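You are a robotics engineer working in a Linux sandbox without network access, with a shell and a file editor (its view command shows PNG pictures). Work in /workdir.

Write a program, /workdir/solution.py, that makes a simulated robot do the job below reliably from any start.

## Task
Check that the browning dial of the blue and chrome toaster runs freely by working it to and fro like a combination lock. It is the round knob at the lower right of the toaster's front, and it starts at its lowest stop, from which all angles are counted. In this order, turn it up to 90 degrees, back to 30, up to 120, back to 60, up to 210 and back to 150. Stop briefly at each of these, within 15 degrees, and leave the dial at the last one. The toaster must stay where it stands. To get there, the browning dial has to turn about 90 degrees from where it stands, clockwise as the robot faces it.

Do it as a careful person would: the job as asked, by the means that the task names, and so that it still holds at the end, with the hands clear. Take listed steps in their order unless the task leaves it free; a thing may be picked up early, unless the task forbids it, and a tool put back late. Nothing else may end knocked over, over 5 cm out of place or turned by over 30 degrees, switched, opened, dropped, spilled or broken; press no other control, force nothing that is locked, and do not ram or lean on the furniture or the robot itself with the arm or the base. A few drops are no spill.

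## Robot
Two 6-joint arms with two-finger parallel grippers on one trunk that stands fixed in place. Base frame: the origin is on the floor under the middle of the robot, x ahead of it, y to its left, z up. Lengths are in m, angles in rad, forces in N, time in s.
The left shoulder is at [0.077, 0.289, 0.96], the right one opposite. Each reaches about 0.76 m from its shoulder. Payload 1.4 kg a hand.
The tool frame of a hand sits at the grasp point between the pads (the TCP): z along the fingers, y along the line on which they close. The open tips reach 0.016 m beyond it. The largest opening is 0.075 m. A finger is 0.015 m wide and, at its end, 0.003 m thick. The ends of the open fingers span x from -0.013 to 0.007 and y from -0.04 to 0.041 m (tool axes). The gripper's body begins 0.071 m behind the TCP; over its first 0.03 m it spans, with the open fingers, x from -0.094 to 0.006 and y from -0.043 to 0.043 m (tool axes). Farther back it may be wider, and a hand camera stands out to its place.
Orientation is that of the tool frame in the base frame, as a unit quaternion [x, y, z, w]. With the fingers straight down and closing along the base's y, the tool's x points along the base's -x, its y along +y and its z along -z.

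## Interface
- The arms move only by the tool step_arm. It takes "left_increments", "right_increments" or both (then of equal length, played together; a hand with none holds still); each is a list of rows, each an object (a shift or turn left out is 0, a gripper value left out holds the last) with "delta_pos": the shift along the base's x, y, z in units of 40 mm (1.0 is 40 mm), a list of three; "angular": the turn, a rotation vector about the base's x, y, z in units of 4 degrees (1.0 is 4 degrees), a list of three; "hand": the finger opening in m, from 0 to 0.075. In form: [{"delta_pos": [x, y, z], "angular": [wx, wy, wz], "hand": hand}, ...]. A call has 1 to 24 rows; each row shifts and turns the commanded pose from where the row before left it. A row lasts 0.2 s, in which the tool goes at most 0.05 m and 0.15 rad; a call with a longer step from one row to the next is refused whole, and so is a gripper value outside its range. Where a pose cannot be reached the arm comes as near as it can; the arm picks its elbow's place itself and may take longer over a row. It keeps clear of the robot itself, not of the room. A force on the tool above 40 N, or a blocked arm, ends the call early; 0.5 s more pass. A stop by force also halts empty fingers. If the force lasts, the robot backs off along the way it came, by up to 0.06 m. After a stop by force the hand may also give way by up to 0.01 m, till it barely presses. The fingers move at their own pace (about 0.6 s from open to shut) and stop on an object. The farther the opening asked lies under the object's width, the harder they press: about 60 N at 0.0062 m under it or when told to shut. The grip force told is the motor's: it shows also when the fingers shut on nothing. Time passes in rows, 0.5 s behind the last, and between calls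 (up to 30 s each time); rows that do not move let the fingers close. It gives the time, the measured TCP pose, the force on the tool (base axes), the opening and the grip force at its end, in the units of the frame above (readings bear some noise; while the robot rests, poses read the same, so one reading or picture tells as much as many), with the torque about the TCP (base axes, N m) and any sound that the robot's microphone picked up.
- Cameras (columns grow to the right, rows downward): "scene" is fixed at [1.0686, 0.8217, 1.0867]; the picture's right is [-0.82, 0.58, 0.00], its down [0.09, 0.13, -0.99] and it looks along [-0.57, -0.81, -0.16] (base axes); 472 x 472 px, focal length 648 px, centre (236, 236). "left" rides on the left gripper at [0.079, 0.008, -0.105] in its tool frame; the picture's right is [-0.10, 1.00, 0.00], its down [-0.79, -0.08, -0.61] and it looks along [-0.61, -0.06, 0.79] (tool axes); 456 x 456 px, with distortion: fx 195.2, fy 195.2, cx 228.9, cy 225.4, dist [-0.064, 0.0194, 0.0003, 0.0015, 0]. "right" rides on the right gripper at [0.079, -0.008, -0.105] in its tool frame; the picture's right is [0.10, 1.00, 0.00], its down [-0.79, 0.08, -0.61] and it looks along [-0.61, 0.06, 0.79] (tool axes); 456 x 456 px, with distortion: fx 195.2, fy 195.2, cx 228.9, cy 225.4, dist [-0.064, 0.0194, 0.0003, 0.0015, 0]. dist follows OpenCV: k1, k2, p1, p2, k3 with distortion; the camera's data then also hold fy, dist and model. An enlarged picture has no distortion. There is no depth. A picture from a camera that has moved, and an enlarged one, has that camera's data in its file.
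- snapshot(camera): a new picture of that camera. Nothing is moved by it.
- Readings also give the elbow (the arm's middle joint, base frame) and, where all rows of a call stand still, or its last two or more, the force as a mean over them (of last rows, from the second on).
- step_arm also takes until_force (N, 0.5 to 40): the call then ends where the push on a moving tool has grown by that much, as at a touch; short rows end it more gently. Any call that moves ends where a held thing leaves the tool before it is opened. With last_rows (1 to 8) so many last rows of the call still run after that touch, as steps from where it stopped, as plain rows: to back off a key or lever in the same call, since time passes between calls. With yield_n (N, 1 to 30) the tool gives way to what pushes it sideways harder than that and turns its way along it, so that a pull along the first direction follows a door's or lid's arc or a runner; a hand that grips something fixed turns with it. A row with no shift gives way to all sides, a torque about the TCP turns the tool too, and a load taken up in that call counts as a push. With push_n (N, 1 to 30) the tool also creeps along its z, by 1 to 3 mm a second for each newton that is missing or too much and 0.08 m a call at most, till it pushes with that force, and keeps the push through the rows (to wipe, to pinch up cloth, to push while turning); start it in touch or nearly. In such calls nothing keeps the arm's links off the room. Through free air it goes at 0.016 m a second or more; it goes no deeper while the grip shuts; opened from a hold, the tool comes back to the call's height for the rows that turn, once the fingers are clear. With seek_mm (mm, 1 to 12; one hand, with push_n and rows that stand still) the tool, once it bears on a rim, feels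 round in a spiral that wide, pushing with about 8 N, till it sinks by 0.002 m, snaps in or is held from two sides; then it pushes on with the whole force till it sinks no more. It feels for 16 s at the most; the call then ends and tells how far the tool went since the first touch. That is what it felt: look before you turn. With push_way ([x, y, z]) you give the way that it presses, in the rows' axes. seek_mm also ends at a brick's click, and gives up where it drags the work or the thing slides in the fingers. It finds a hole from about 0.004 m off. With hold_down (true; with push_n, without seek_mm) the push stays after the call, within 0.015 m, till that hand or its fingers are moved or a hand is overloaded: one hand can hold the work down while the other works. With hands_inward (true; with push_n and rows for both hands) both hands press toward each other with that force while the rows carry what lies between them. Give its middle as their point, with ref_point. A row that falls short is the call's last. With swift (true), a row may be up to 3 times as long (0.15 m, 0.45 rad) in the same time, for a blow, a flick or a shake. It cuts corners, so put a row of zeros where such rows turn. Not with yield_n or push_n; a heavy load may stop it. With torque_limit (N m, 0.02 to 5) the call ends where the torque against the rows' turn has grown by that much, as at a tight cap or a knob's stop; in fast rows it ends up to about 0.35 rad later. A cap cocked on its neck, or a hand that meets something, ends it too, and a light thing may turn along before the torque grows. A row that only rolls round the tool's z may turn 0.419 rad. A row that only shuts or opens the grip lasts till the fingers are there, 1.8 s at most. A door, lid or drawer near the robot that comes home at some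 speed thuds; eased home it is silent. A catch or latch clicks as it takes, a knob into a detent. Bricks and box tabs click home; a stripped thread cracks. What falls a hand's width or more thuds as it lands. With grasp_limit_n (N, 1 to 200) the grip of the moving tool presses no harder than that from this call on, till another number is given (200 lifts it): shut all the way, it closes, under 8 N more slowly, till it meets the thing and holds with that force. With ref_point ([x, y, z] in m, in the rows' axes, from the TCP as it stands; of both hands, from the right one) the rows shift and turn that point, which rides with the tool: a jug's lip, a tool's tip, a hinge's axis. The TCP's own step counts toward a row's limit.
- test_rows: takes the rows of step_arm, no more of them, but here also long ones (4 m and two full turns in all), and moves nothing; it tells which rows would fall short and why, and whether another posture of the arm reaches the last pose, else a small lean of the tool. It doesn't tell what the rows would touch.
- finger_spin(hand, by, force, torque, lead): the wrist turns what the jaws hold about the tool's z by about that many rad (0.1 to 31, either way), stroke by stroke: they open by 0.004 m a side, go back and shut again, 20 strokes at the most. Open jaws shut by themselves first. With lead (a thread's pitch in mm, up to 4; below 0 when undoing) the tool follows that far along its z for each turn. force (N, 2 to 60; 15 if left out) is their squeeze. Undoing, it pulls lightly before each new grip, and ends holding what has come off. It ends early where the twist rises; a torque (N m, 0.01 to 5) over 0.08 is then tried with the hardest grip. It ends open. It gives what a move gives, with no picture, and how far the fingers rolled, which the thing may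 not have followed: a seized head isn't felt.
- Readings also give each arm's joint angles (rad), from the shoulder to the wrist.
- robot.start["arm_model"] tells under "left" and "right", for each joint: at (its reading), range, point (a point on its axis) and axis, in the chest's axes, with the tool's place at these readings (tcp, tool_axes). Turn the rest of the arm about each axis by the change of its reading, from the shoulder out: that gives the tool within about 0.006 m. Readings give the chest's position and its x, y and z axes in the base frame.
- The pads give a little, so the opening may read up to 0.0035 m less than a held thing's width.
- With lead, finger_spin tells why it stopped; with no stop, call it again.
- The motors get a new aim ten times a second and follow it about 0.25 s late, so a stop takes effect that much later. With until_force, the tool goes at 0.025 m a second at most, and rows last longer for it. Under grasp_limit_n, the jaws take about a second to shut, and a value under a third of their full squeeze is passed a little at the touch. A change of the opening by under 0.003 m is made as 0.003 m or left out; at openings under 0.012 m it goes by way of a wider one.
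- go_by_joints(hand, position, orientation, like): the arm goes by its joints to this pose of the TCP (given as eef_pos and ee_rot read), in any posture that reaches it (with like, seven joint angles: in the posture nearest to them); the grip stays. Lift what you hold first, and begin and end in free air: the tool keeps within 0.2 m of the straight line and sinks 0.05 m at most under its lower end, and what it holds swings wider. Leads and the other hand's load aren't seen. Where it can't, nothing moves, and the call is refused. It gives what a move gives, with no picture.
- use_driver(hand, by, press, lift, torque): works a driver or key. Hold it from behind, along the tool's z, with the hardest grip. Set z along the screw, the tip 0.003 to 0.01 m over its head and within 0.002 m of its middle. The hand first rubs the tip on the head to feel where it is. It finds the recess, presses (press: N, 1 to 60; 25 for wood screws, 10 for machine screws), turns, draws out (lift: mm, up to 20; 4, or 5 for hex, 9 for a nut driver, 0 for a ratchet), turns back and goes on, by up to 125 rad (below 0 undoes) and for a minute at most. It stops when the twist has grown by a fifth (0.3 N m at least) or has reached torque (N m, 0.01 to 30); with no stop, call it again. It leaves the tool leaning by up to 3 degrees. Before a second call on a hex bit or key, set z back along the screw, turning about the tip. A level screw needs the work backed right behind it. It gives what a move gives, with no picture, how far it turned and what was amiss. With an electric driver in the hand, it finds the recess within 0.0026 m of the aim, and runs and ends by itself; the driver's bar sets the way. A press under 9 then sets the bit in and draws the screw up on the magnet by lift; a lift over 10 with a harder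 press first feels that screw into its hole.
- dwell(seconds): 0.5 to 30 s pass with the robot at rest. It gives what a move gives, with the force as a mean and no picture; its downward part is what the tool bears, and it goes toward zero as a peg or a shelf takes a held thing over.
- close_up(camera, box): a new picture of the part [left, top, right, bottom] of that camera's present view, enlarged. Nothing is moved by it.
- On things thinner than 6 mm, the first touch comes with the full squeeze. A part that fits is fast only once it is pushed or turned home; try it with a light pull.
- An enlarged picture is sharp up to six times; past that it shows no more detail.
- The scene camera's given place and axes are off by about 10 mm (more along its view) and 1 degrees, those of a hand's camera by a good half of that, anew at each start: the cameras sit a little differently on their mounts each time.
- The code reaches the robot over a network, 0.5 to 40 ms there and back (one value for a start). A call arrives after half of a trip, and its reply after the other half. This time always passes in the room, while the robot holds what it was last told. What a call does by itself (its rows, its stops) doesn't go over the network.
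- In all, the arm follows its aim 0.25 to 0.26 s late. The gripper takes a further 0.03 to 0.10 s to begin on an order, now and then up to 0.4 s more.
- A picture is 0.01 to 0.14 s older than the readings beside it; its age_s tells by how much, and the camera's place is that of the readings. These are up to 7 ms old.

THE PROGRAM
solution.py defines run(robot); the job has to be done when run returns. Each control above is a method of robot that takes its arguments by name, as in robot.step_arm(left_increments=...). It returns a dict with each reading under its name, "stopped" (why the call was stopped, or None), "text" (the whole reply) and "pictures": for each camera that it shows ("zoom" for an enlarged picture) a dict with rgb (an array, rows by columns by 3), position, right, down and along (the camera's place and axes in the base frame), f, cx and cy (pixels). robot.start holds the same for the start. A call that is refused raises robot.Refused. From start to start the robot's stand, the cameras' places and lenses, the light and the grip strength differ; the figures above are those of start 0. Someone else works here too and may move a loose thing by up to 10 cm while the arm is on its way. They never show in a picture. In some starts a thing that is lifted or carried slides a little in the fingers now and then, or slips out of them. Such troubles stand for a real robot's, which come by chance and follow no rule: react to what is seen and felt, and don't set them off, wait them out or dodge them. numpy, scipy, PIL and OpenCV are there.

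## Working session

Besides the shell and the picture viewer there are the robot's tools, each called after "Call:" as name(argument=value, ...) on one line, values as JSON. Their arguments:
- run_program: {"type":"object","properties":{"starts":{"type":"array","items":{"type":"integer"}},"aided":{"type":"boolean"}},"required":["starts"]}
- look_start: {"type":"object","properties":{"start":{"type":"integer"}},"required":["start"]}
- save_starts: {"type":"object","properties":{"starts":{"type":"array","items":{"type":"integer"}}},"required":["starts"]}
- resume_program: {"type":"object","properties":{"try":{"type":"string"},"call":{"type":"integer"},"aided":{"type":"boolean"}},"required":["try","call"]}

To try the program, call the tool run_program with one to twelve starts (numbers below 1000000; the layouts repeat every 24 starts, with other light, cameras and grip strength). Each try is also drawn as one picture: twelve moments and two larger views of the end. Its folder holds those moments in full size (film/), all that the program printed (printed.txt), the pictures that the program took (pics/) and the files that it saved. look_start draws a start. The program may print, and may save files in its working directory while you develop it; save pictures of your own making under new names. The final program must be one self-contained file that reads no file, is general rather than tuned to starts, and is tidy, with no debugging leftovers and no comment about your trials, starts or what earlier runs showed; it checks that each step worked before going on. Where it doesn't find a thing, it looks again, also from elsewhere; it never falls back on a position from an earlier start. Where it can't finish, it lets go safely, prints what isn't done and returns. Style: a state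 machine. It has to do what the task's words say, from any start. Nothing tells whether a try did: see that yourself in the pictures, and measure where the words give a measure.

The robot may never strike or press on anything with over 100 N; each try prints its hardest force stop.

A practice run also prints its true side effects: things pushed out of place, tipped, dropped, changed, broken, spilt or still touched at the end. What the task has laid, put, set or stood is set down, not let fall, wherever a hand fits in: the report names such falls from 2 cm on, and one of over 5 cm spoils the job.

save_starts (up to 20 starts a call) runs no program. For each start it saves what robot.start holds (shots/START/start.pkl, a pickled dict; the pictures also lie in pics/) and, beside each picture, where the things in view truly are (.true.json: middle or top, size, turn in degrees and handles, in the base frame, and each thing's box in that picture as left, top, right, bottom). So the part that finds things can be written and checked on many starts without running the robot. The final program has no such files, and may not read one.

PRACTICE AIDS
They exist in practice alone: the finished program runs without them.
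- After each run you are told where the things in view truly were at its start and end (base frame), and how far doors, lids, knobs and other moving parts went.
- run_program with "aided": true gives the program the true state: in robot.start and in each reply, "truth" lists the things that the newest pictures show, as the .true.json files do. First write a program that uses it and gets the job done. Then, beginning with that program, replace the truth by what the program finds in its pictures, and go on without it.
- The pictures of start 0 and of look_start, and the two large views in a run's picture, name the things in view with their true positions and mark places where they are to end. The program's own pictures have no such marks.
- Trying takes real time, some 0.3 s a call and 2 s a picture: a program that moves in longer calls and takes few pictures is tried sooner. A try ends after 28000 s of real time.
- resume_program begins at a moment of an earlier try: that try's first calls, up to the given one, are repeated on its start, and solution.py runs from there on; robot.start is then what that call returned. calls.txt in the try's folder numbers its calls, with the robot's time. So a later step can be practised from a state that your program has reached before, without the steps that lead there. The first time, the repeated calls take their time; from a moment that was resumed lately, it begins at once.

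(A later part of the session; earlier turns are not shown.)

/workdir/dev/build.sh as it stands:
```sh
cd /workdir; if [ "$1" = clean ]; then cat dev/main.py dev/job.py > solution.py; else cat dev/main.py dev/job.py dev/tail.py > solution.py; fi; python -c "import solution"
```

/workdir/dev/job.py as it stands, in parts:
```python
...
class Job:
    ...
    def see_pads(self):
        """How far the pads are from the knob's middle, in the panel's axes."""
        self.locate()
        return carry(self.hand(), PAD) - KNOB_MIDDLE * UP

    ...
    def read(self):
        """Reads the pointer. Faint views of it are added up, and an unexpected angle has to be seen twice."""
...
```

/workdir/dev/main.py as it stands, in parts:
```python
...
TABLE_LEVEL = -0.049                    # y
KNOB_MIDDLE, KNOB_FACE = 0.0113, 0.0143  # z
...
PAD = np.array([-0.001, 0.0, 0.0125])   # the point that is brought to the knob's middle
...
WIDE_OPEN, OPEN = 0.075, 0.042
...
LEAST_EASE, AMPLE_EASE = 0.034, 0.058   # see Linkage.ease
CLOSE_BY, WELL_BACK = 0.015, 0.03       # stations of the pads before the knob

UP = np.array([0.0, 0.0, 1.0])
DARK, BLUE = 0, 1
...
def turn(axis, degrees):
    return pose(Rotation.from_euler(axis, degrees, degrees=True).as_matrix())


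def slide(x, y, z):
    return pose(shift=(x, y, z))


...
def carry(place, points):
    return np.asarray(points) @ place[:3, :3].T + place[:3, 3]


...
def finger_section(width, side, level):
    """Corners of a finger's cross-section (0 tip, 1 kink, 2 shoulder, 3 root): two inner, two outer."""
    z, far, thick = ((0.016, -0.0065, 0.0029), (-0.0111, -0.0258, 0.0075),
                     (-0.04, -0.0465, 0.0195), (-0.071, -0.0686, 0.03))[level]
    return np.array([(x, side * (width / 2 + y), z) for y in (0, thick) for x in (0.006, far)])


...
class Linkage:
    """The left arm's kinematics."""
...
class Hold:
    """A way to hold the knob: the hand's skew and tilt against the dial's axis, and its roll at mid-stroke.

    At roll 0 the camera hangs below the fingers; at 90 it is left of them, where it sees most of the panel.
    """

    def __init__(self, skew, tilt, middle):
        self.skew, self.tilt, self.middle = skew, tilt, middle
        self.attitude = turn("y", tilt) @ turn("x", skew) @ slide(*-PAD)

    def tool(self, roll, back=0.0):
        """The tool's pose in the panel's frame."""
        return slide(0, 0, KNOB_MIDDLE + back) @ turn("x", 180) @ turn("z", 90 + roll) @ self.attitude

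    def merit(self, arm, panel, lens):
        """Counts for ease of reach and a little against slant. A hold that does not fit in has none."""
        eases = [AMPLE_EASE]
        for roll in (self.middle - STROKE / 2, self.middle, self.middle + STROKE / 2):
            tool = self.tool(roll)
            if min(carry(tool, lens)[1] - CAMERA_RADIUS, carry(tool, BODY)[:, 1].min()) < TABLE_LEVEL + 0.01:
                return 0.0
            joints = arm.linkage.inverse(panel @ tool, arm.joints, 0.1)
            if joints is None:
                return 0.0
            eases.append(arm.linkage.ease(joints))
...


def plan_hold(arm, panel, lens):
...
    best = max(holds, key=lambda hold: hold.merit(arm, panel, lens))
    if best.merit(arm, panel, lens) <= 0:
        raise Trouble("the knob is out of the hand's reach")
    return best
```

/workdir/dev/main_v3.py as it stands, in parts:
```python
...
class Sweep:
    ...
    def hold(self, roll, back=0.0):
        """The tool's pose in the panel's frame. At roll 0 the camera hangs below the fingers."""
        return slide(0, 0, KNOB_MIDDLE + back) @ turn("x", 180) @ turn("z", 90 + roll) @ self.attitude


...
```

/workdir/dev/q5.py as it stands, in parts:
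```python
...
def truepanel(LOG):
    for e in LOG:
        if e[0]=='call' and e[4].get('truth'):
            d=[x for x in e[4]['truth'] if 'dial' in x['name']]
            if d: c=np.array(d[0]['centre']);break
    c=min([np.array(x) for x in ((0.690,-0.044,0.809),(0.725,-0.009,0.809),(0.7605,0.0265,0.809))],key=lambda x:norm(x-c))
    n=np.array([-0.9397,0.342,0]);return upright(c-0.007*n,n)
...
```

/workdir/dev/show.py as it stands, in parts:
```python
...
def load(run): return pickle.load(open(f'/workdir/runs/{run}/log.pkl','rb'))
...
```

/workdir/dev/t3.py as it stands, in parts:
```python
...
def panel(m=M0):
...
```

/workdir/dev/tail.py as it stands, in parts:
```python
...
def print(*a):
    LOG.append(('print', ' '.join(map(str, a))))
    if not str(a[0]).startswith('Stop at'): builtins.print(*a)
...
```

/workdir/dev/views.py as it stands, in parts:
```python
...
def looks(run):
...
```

```bash
cd /workdir; cat > dev/drift.py <<'E'
import sys;sys.path.insert(0,'/workdir/dev')
from q5 import *
for run in sys.argv[1:]:
    LOG,start=load(run);L=Linkage(start);TP=truepanel(LOG);R=[];last=None;n=0
    for e in LOG:
        if e[0]=='locate': last=e[1]
        if e[0]=='call':
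            if 'left_joint angles' in e[4]: q=np.degrees(np.array(e[4]['left_joint angles'])[L.driven])
            if e[1]=='step_arm' and e[3]['left_increments'][0].get('hand')==0.0:
                R.append((last['roll'],len(R),*carry(inv(TP),last['panel'][:3,3])*1000,q[2]))
    R=np.array(R);A=np.c_[np.ones(len(R)),R[:,0]-R[:,0].mean(),R[:,1]];c=np.linalg.lstsq(A,R[:,2:],rcond=None)[0];res=R[:,2:]-A@c
    print(run,len(R),'mean',c[0],'per 24deg',c[1]*24,'over run',c[2]*len(R),'res',res.std(0))
E
python dev/drift.py 018_start103 018_start7 018_start106 016_start103 016_start106 014_start7 014_start10 014_start5 014_start3 014_start16 009_start11 009_start12 009_start14 008_start13 008_start23
```

```text
018_start103 25 mean [  0.5 -13.7 -12.7  41.6] per 24deg [ 1.0 -0.1 -0.1 -1.4] over run [-0.0 -0.1 -5.3 -6.0] res [1.4 0.2 0.6 1.0]
018_start7 28 mean [  0.4 -13.7 -12.6  41.3] per 24deg [ 2.8  0.1  0.7 -0.6] over run [ 1.0  0.0 -5.1 -5.7] res [1.0 0.2 0.7 0.8]
018_start106 26 mean [ 1.8  1.7 -7.2 46.6] per 24deg [ 2.0 -0.3  0.2 -2.1] over run [ 0.7  0.0 -0.5 -1.3] res [0.8 0.2 0.1 0.4]
016_start103 22 mean [  0.7 -14.2 -14.2  40.2] per 24deg [ 0.8 -0.0  1.5  0.6] over run [ 5.2  0.2 -8.1 -9.0] res [1.1 0.3 0.7 0.9]
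016_start106 17 mean [ 2.1  1.7 -7.4 46.0] per 24deg [ 1.8  0.1  0.4 -2.9] over run [ 0.6  0.1 -1.3 -1.1] res [0.7 0.2 0.2 0.3]
014_start7 22 mean [  0.7 -13.8 -14.0  40.7] per 24deg [1.6 0.4 1.9 1.2] over run [ 0.2 -0.1  0.1  0.8] res [1.0 0.2 0.2 0.3]
014_start10 17 mean [ 2.9  1.5 -7.4 47.6] per 24deg [ 1.8  0.2  1.0 -1.0] over run [-0.8 -0.0 -0.2  1.1] res [1.0 0.2 0.1 0.2]
014_start5 17 mean [ -4.7  -7.5 -11.2  48.6] per 24deg [ 0.4  0.1 -1.0 -5.3] over run [0.1 0.0 0.1 0.4] res [0.1 0.2 0.1 0.4]
014_start3 17 mean [ 4.8  5.4  0.0 54.5] per 24deg [ 0.0 -0.3  1.5 -6.9] over run [-0.2 -0.1 -0.0  0.5] res [0.1 0.2 0.1 0.4]
014_start16 17 mean [ 5.3 17.5  3.6 54.9] per 24deg [ 0.2 -0.3  1.9 -5.2] over run [-0.3 -0.1  0.2  0.3] res [0.1 0.2 0.1 0.2]
009_start11 16 mean [ 3.2 15.8  4.8 58.3] per 24deg [-0.4 -0.9  1.0 -5.3] over run [-0.2  0.1  0.3 -0.6] res [0.1 0.1 0.1 0.2]
009_start12 17 mean [ 0.4 14.6  2.4 61.0] per 24deg [-0.4 -0.3  0.8 -6.0] over run [-0.0  0.3 -0.0  0.5] res [0.1 0.2 0.2 0.3]
009_start14 17 mean [ 2.3  0.4 -4.5 45.5] per 24deg [ 1.0  0.1  0.4 -6.7] over run [-0.4 -0.0 -0.0  0.1] res [0.3 0.1 0.2 0.5]
008_start13 17 mean [ 0.3 -0.5 -8.1 43.4] per 24deg [ 3.5  0.2 -0.3 -4.2] over run [ 0.5 -0.2  0.0 -0.3] res [1.0 0.2 0.1 0.3]
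008_start23 17 mean [ 5.9 13.1  2.4 51.9] per 24deg [ 0.6 -0.2  2.1 -6.0] over run [-0.4 -0.2  0.1  0.4] res [0.1 0.2 0.1 0.3]
```

```bash
cd /workdir; cat > dev/strokes.py <<'E'
import sys;sys.path.insert(0,'/workdir/dev')
from q5 import *
for run in sys.argv[1:]:
    LOG,start=load(run);L=Linkage(start);TP=truepanel(LOG);n=0;line='';print(run)
    for e in LOG:
        if e[0]=='call':
            n+=1;r=e[4];st=next((f for f in e[2] if f in STATES),'')
            if r.get('truth'):
                d=[x for x in r['truth'] if 'dial' in x['name']]
                if d: tr=d[0]
            if 'left_joint angles' in r: q=np.degrees(np.array(r['left_joint angles'])[L.driven]);F=-np.dot(r['left_ft_force'],TP[:3,2])
            if st=='engage' and e[1]=='step_arm': rows_=len(e[3]['left_increments'])
        if e[0]=='locate' and st in('engage','read'):
            s=e[1];p=(carry(inv(s['panel'])@s['place'],PAD)-KNOB_MIDDLE*UP)*1000;z=carry(inv(TP),s['panel'][:3,3])[2]*1000
            if p[2]<8: line+=f" {n} roll {s['roll']:.0f} rows {rows_} pad {p} pz {z:.1f} q3 {q[2]:.1f} F {F:.0f} at {tr['now']:.0f} x{tr['centre'][0]*1000:.0f}"
            elif st=='read' and line: print(line,f"-> {tr['now']:.0f} x{tr['centre'][0]*1000:.0f} y{tr['centre'][1]*1000:.0f} pz {z:.1f}");line=''
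E
python dev/strokes.py 018_start7
```

```text
018_start7
 19 roll 63 rows 9 pad [-1.3  0.3 -0.3] pz -13.8 q3 40.7 F -8 at 0 x760 -> 22 x760 y26 pz -11.8
 29 roll 63 rows 8 pad [ 0.2 -0.2  0.1] pz -13.7 q3 40.8 F -8 at 22 x760 -> 41 x760 y26 pz -12.1
 39 roll 62 rows 8 pad [-1.1 -0.2 -0.0] pz -13.9 q3 40.7 F -11 at 41 x760 -> 61 x760 y26 pz -11.9
 49 roll 67 rows 8 pad [-0.9 -1.3  0.0] pz -13.7 q3 40.7 F -7 at 61 x760 -> 73 x760 y26 pz -12.2
 59 roll 67 rows 8 pad [-0.1 -0.5 -0.3] pz -13.8 q3 40.5 F 1 at 73 x760 -> 88 x760 y26 pz -12.6
 70 roll 84 rows 8 pad [ 0.1 -0.5 -0.1] pz -13.2 q3 40.6 F -7 at 88 x760 -> 70 x760 y26 pz -13.1
 80 roll 85 rows 8 pad [-0.8 -1.0  0.6] pz -12.7 q3 41.2 F -7 at 70 x760 -> 50 x760 y26 pz -13.3
 90 roll 84 rows 9 pad [-1.0 -1.4 -0.9] pz -13.4 q3 39.6 F -8 at 50 x760 -> 30 x760 y26 pz -13.3
 101 roll 63 rows 8 pad [-0.0 -2.9 -0.0] pz -14.2 q3 40.1 F -1 at 30 x760 -> 51 x761 y26 pz -12.1
 111 roll 63 rows 9 pad [-0.5 -4.3  0.6] pz -14.2 q3 40.2 F -7 at 51 x761 116 roll 63 rows 8 pad [-1.3 -0.1  0.1] pz -13.9 q3 40.9 F -8 at 51 x761 -> 73 x761 y26 pz -12.0
 126 roll 63 rows 9 pad [ 0.4 -1.1 -0.8] pz -14.0 q3 39.6 F -1 at 73 x761 -> 95 x761 y26 pz -12.1
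 136 roll 62 rows 9 pad [-0.5 -1.0 -0.7] pz -14.8 q3 39.3 F 4 at 95 x761 -> 116 x761 y26 pz -12.6
 146 roll 71 rows 9 pad [ 0.9 -0.5 -0.4] pz -14.4 q3 39.5 F -15 at 116 x761 -> 122 x761 y26 pz -13.1
 157 roll 84 rows 9 pad [ 0.1  0.1 -0.5] pz -13.9 q3 39.5 F -7 at 122 x761 -> 102 x761 y26 pz -13.4
 167 roll 84 rows 10 pad [ 1.7  0.6 -0.9] pz -13.8 q3 39.0 F -9 at 102 x761 -> 83 x761 y26 pz -14.1
 177 roll 86 rows 9 pad [-2.4 -0.4 -0.1] pz -13.9 q3 39.8 F -8 at 83 x761 -> 59 x761 y26 pz -13.5
 188 roll 63 rows 9 pad [2.4 0.1 0.2] pz -14.6 q3 40.2 F -8 at 59 x761 -> 78 x761 y26 pz -12.8
 198 roll 63 rows 9 pad [ 0.9 -1.4 -0.2] pz -14.8 q3 39.4 F -9 at 78 x761 -> 95 x761 y26 pz -13.2
 208 roll 62 rows 10 pad [-1.0 -0.2 -0.8] pz -15.7 q3 38.4 F -8 at 95 x761 -> 114 x762 y25 pz -13.8
 218 roll 62 rows 9 pad [-0.2  0.2 -0.5] pz -15.6 q3 38.4 F -8 at 114 x762 -> 135 x762 y25 pz -13.7
 228 roll 64 rows 9 pad [ 0.4 -0.3  0.1] pz -16.1 q3 38.5 F -17 at 135 x762 -> 150 x762 y25 pz -14.5
 238 roll 64 rows 10 pad [ 0.3 -2.1 -0.2] pz -16.3 q3 37.8 F -8 at 150 x762 -> 168 x763 y25 pz -14.7
 248 roll 62 rows 10 pad [-0.9  0.4  0.2] pz -17.1 q3 38.0 F -8 at 168 x763 -> 186 x763 y25 pz -15.0
 258 roll 67 rows 11 pad [ 0.2 -1.0 -0.4] pz -17.5 q3 36.6 F -6 at 186 x763 -> 199 x763 y24 pz -15.9
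 268 roll 67 rows 11 pad [-0.3 -3.6  0.2] pz -18.2 q3 36.2 F -4 at 199 x763 -> 212 x764 y24 pz -16.5
 280 roll 84 rows 12 pad [ 0.7  1.0 -0.2] pz -17.4 q3 35.8 F -7 at 212 x764 -> 193 x764 y24 pz -16.8
 290 roll 84 rows 12 pad [-1.1 -1.3 -0.7] pz -17.9 q3 34.4 F -7 at 193 x764 -> 173 x764 y24 pz -17.4
 300 roll 84 rows 12 pad [-1.3  0.7 -1.2] pz -17.5 q3 34.7 F -2 at 173 x764 -> 152 x764 y24 pz -16.8
```

```bash
cd /workdir; python - <<'E'
p='dev/main.py';s=open(p).read()
s=s.replace('''        self.attitude = turn("y", tilt) @ turn("x", skew) @ slide(*-PAD)
''','''        self.attitude = turn("y", tilt) @ turn("x", skew) @ slide(*-PAD)
        tips = carry(self.attitude, [finger_section(OPEN, side, 0) for side in (-1, 1)])
        self.seat = max(KNOB_MIDDLE, tips[..., 2].max() + PANEL_GAP)
''')
s=s.replace("slide(0, 0, KNOB_MIDDLE + back)","slide(0, 0, self.seat + back)")
s=s.replace('''    At roll 0 the camera hangs below the fingers; at 90 it is left of them, where it sees most of the panel.
''','''    At roll 0 the camera hangs below the fingers; at 90 it is left of them, where it sees most of the panel.
    The pads' seat is the knob's middle, or further out where a slanted finger would graze the panel.
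''')
s=s.replace('''CLOSE_BY, WELL_BACK = 0.015, 0.03       # stations of the pads before the knob
''','''CLOSE_BY, WELL_BACK = 0.015, 0.03       # stations of the pads before the knob
PANEL_GAP, TABLE_GAP = 0.0032, 0.01     # the least room that the hand leaves
''')
s=s.replace("< TABLE_LEVEL + 0.01:","< TABLE_LEVEL + TABLE_GAP:")
open(p,'w').write(s)
p='dev/job.py';s=open(p).read()
s=s.replace('''"""How far the pads are from the knob's middle, in the panel's axes."""''','''"""How far the pads are from their seat on the knob, in the panel's axes."""''')
s=s.replace("PAD) - KNOB_MIDDLE * UP","PAD) - self.hold.seat * UP")
open(p,'w').write(s)
E
python - <<'E'
import sys;sys.path.insert(0,'/workdir/dev')
from q5 import *
class A: pass
for run in '016_start103 016_start106 016_start111 014_start4 014_start7 014_start10 014_start5 014_start3 009_start14 008_start13 007_start1'.split():
    LOG,start=load(run);a=A();a.linkage=L=Linkage(start);l=[x for x in looks(run).values() if x['state']=='approach' and 's' in x][1];s=l['s'];a.joints=np.array(l['read']['left_joint angles'])[L.driven]
    h=plan_hold(a,s['panel'],s['mount'][:3,3])
    print(run,h.skew,h.tilt,h.middle,round(h.seat*1000,1),round(h.merit(a,s['panel'],s['mount'][:3,3]),4))
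E
sh dev/build.sh
```

```text
016_start103 12 -10 74 12.7 0.0428
016_start106 10 -5 74 11.4 0.0475
016_start111 12 -10 74 12.7 0.0213
014_start4 12 -10 76 12.7 0.0403
014_start7 12 -10 74 12.7 0.0442
014_start10 10 -5 76 11.4 0.0475
014_start5 8 5 74 11.3 0.0505
014_start3 8 10 74 11.3 0.051
009_start14 8 5 74 11.3 0.0505
008_start13 10 -5 74 11.4 0.0475
007_start1 8 0 80 11.3 0.0499
```

Call:
run_program(starts=[103,7,4], aided=true)

```text
start 103: the program ran to its end; ended at 494 s after 300 calls; force stops 0; side effects: none; picture: runs/019_start103/film.png
truly, at the start (base frame, m): browning dial middle [0.76, 0.026, 0.809], turned to 0.0 degrees (shut 0.0, open 250.0)
truly, at the end (base frame, m): browning dial middle [0.76, 0.026, 0.809], turned to 151.1 degrees (shut 0.0, open 250.0); frozen button middle [0.793, 0.093, 0.837], slid to -0.0 (shut 0.0, open 0.002); reheat button middle [0.793, 0.093, 0.813], slid to -0.0 (shut 0.0, open 0.002); cancel button middle [0.793, 0.093, 0.789], slid to -0.0 (shut 0.0, open 0.002); toaster lever middle [0.883, 0.022, 0.865], slid to -0.0 (shut 0.0, open 0.06); toaster middle [0.905, 0.014, 0.841], turned -110.0 degrees; peanut butter dollop middle [0.7, 0.439, 0.769]; topped cracker middle [0.7, 0.44, 0.762], turned -123.0 degrees; peanut butter dollop middle [0.646, 0.477, 0.768]; topped cracker middle [0.645, 0.477, 0.762], turned -147.0 degrees; pepper shaker cap middle [1.014, 0.262, 0.864], turned -135.0 degrees
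truly, parts that move: browning dial turns from 0 (shut) to 250 (open) degrees: 0 at the start, 0 to 212.2 on the way, 151.1 at the end; frozen button slides from 0 (shut) to 2 (open) mm: -0 at the start, -0 to -0 on the way, -0 at the end; reheat button slides from 0 (shut) to 2 (open) mm: -0 at the start, -0 to -0 on the way, -0 at the end; cancel button slides from 0 (shut) to 2 (open) mm: -0 at the start, -0 to -0 on the way, -0 at the end; toaster lever slides from 0 (shut) to 60 (open) mm: -0 at the start, -0 to -0 on the way, -0 at the end
hold 12 -10 74 0.0392
Done: the dial stands at 149 degrees, and the toaster has stayed.

start 7: the program ran to its end; ended at 476 s after 285 calls; force stops 0; side effects: none; picture: runs/019_start7/film.png
truly, at the start (base frame, m): browning dial middle [0.76, 0.026, 0.809], turned to 0.0 degrees (shut 0.0, open 250.0)
truly, at the end (base frame, m): browning dial middle [0.761, 0.026, 0.809], turned to 152.3 degrees (shut 0.0, open 250.0); frozen button middle [0.793, 0.093, 0.837], slid to -0.0 (shut 0.0, open 0.002); reheat button middle [0.793, 0.093, 0.813], slid to -0.0 (shut 0.0, open 0.002); cancel button middle [0.793, 0.093, 0.789], slid to -0.0 (shut 0.0, open 0.002); toaster lever middle [0.884, 0.022, 0.865], slid to -0.0 (shut 0.0, open 0.06); toaster middle [0.906, 0.014, 0.841], turned -110.0 degrees; peanut butter dollop middle [0.7, 0.439, 0.769]; topped cracker middle [0.7, 0.44, 0.762], turned -123.0 degrees; peanut butter dollop middle [0.646, 0.477, 0.768]; topped cracker middle [0.645, 0.477, 0.762], turned -147.0 degrees
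truly, parts that move: browning dial turns from 0 (shut) to 250 (open) degrees: 0 at the start, 0 to 212.3 on the way, 152.3 at the end; frozen button slides from 0 (shut) to 2 (open) mm: -0 at the start, -0 to -0 on the way, -0 at the end; reheat button slides from 0 (shut) to 2 (open) mm: -0 at the start, -0 to -0 on the way, -0 at the end; cancel button slides from 0 (shut) to 2 (open) mm: -0 at the start, -0 to -0 on the way, -0 at the end; toaster lever slides from 0 (shut) to 60 (open) mm: -0 at the start, -0 to -0 on the way, -0 at the end
hold 12 -10 74 0.039
Done: the dial stands at 150 degrees, and the toaster has stayed.

start 4: the program ran to its end; ended at 576 s after 240 calls; force stops 0; side effects: none; picture: runs/019_start4/film.png
truly, at the start (base frame, m): browning dial middle [0.76, 0.026, 0.809], turned to 0.0 degrees (shut 0.0, open 250.0)
truly, at the end (base frame, m): browning dial middle [0.76, 0.026, 0.809], turned to 0.0 degrees (shut 0.0, open 250.0); frozen button middle [0.792, 0.093, 0.837], slid to -0.0 (shut 0.0, open 0.002); reheat button middle [0.792, 0.093, 0.813], slid to -0.0 (shut 0.0, open 0.002); cancel button middle [0.792, 0.093, 0.789], slid to -0.0 (shut 0.0, open 0.002); toaster lever middle [0.883, 0.022, 0.865], slid to -0.0 (shut 0.0, open 0.06); toaster middle [0.905, 0.014, 0.841], turned -110.0 degrees; topped cracker middle [0.7, 0.44, 0.762], turned -123.0 degrees; pepper shaker cap middle [1.014, 0.262, 0.864], turned -135.0 degrees; peanut butter dollop middle [0.646, 0.477, 0.768]; topped cracker middle [0.645, 0.477, 0.762], turned -147.0 degrees
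truly, parts that move: browning dial turns from 0 (shut) to 250 (open) degrees: 0 at the start, 0 to 0 on the way, 0 at the end; frozen button slides from 0 (shut) to 2 (open) mm: -0 at the start, -0 to -0 on the way, -0 at the end; reheat button slides from 0 (shut) to 2 (open) mm: -0 at the start, -0 to -0 on the way, -0 at the end; cancel button slides from 0 (shut) to 2 (open) mm: -0 at the start, -0 to -0 on the way, -0 at the end; toaster lever slides from 0 (shut) to 60 (open) mm: -0 at the start, -0 to -0 on the way, -0 at the end
hold 12 -10 76 0.0293
Trouble in engage: the fingers do not line up with the knob
hold 12 -10 76 0.0286
Trouble in engage: the fingers do not line up with the knob
hold 12 -10 76 0.0288
Trouble in engage: the fingers do not line up with the knob
hold 12 -10 76 0.0289
Trouble in engage: the fingers do not line up with the knob
hold 12 -10 76 0.0288
Trouble in engage: the fingers do not line up with the knob
hold 12 -10 74 0.0289
Trouble in engage: the fingers do not line up with the knob
Not done: the stops at [90, 30, 120, 60, 210, 150] degrees. The dial stands at about 1 degrees.
```

```bash
cd /workdir; sed -i 's/the fingers do not line up with the knob/the fingers do not get round the knob/' dev/job.py; sh dev/build.sh clean; cp dev/main.py dev/main_v6.py; cp dev/job.py dev/job_v6.py; cp solution.py dev/solution_v6_clean.py; awk 'length>120' solution.py; sed -n '1,52p' solution.py; sed -n '/^class Hold/,/^class Job/p' solution.py
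```

```text
"""Works the toaster's browning dial to and fro with the left hand, like a combination lock.

The hand camera finds the toaster's front panel by its outline and steers the fingers onto the
knob. The dial is turned in short strokes, and its pointer is read after each of them.

Poses are 4 x 4 matrices, lengths are in m, and dial angles and rolls are in degrees, clockwise.
The panel's frame lies where the dial's axis meets the panel: x right, y up, z toward the robot.
"""
import itertools

import cv2
import numpy as np
from numpy.linalg import inv, norm
from scipy.spatial.transform import Rotation

# The job
STOPS = (90, 30, 120, 60, 210, 150)
TOLERANCE = 15
SHORT_OF_STOP, PAST_STOP = 5, 10        # how far off a reading may be for a stop to count
PAUSE = 1.5                             # seconds at each stop
TOASTER_LEEWAY = 0.025

# The toaster, in the panel's frame
PANEL_MIDDLE = -0.038                   # x
TABLE_LEVEL = -0.049                    # y
KNOB_MIDDLE, KNOB_FACE = 0.0113, 0.0143  # z
KNOB_WIDTH = 0.0245
POINTER_AT_ZERO = -125                  # from straight up

# The hand, in the tool's frame
PAD = np.array([-0.001, 0.0, 0.0125])   # the point that is brought to the knob's middle
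FINGERTIPS = np.array([0.0, 0.0, 0.016])
BODY = np.array([(x, y, z) for y in (-0.047, 0.047)
                 for x, z in ((0.006, -0.057), (0.006, -0.101), (-0.094, -0.101), (-0.094, -0.071))])
CAMERA_RADIUS = 0.022
FINGER_VIEW = [98, 60, 358, 320]        # parts of the hand camera's picture
PANEL_VIEW = [98, 15, 358, 275]

# Handling
JOINT_FRICTION = np.radians([0.15, 0.97, 0.42, 0.3, 0.24, 0.26])  # how far each joint trails its aim
WIDE_OPEN, OPEN = 0.075, 0.042
GRIP_FORCE = 10
STROKE = 24                             # the longest turn in one grip
LEAST_EASE, AMPLE_EASE = 0.034, 0.058   # see Linkage.ease
CLOSE_BY, WELL_BACK = 0.015, 0.03       # stations of the pads before the knob
PANEL_GAP, TABLE_GAP = 0.0032, 0.01     # the least room that the hand leaves

UP = np.array([0.0, 0.0, 1.0])
DARK, BLUE = 0, 1
ELBOW = 2


class Hold:
    """A way to hold the knob: the hand's skew and tilt against the dial's axis, and its roll at mid-stroke.

    At roll 0 the camera hangs below the fingers; at 90 it is left of them, where it sees most of the panel.
    The pads' seat is the knob's middle, or further out where a slanted finger would graze the panel.
    """

    def __init__(self, skew, tilt, middle):
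        self.skew, self.tilt, self.middle = skew, tilt, middle
        self.attitude = turn("y", tilt) @ turn("x", skew) @ slide(*-PAD)
        tips = carry(self.attitude, [finger_section(OPEN, side, 0) for side in (-1, 1)])
        self.seat = max(KNOB_MIDDLE, tips[..., 2].max() + PANEL_GAP)

    def tool(self, roll, back=0.0):
        """The tool's pose in the panel's frame."""
        return slide(0, 0, self.seat + back) @ turn("x", 180) @ turn("z", 90 + roll) @ self.attitude

    def merit(self, arm, panel, lens):
        """Counts for ease of reach and a little against slant. A hold that does not fit in has none."""
        eases = [AMPLE_EASE]
        for roll in (self.middle - STROKE / 2, self.middle, self.middle + STROKE / 2):
            tool = self.tool(roll)
            if min(carry(tool, lens)[1] - CAMERA_RADIUS, carry(tool, BODY)[:, 1].min()) < TABLE_LEVEL + TABLE_GAP:
                return 0.0
            joints = arm.linkage.inverse(panel @ tool, arm.joints, 0.1)
            if joints is None:
                return 0.0
            eases.append(arm.linkage.ease(joints))
        return min(eases) - 1e-3 * self.skew + 1e-4 * self.tilt - 2e-5 * abs(self.middle - 75)


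def plan_hold(arm, panel, lens):
    holds = itertools.starmap(Hold, itertools.product((8, 10, 12), range(-10, 11, 5), range(66, 92, 2)))
    best = max(holds, key=lambda hold: hold.merit(arm, panel, lens))
    if best.merit(arm, panel, lens) <= 0:
        raise Trouble("the knob is out of the hand's reach")
    return best


# --------------------------------------------------------------------------------------- job

class Job:
```

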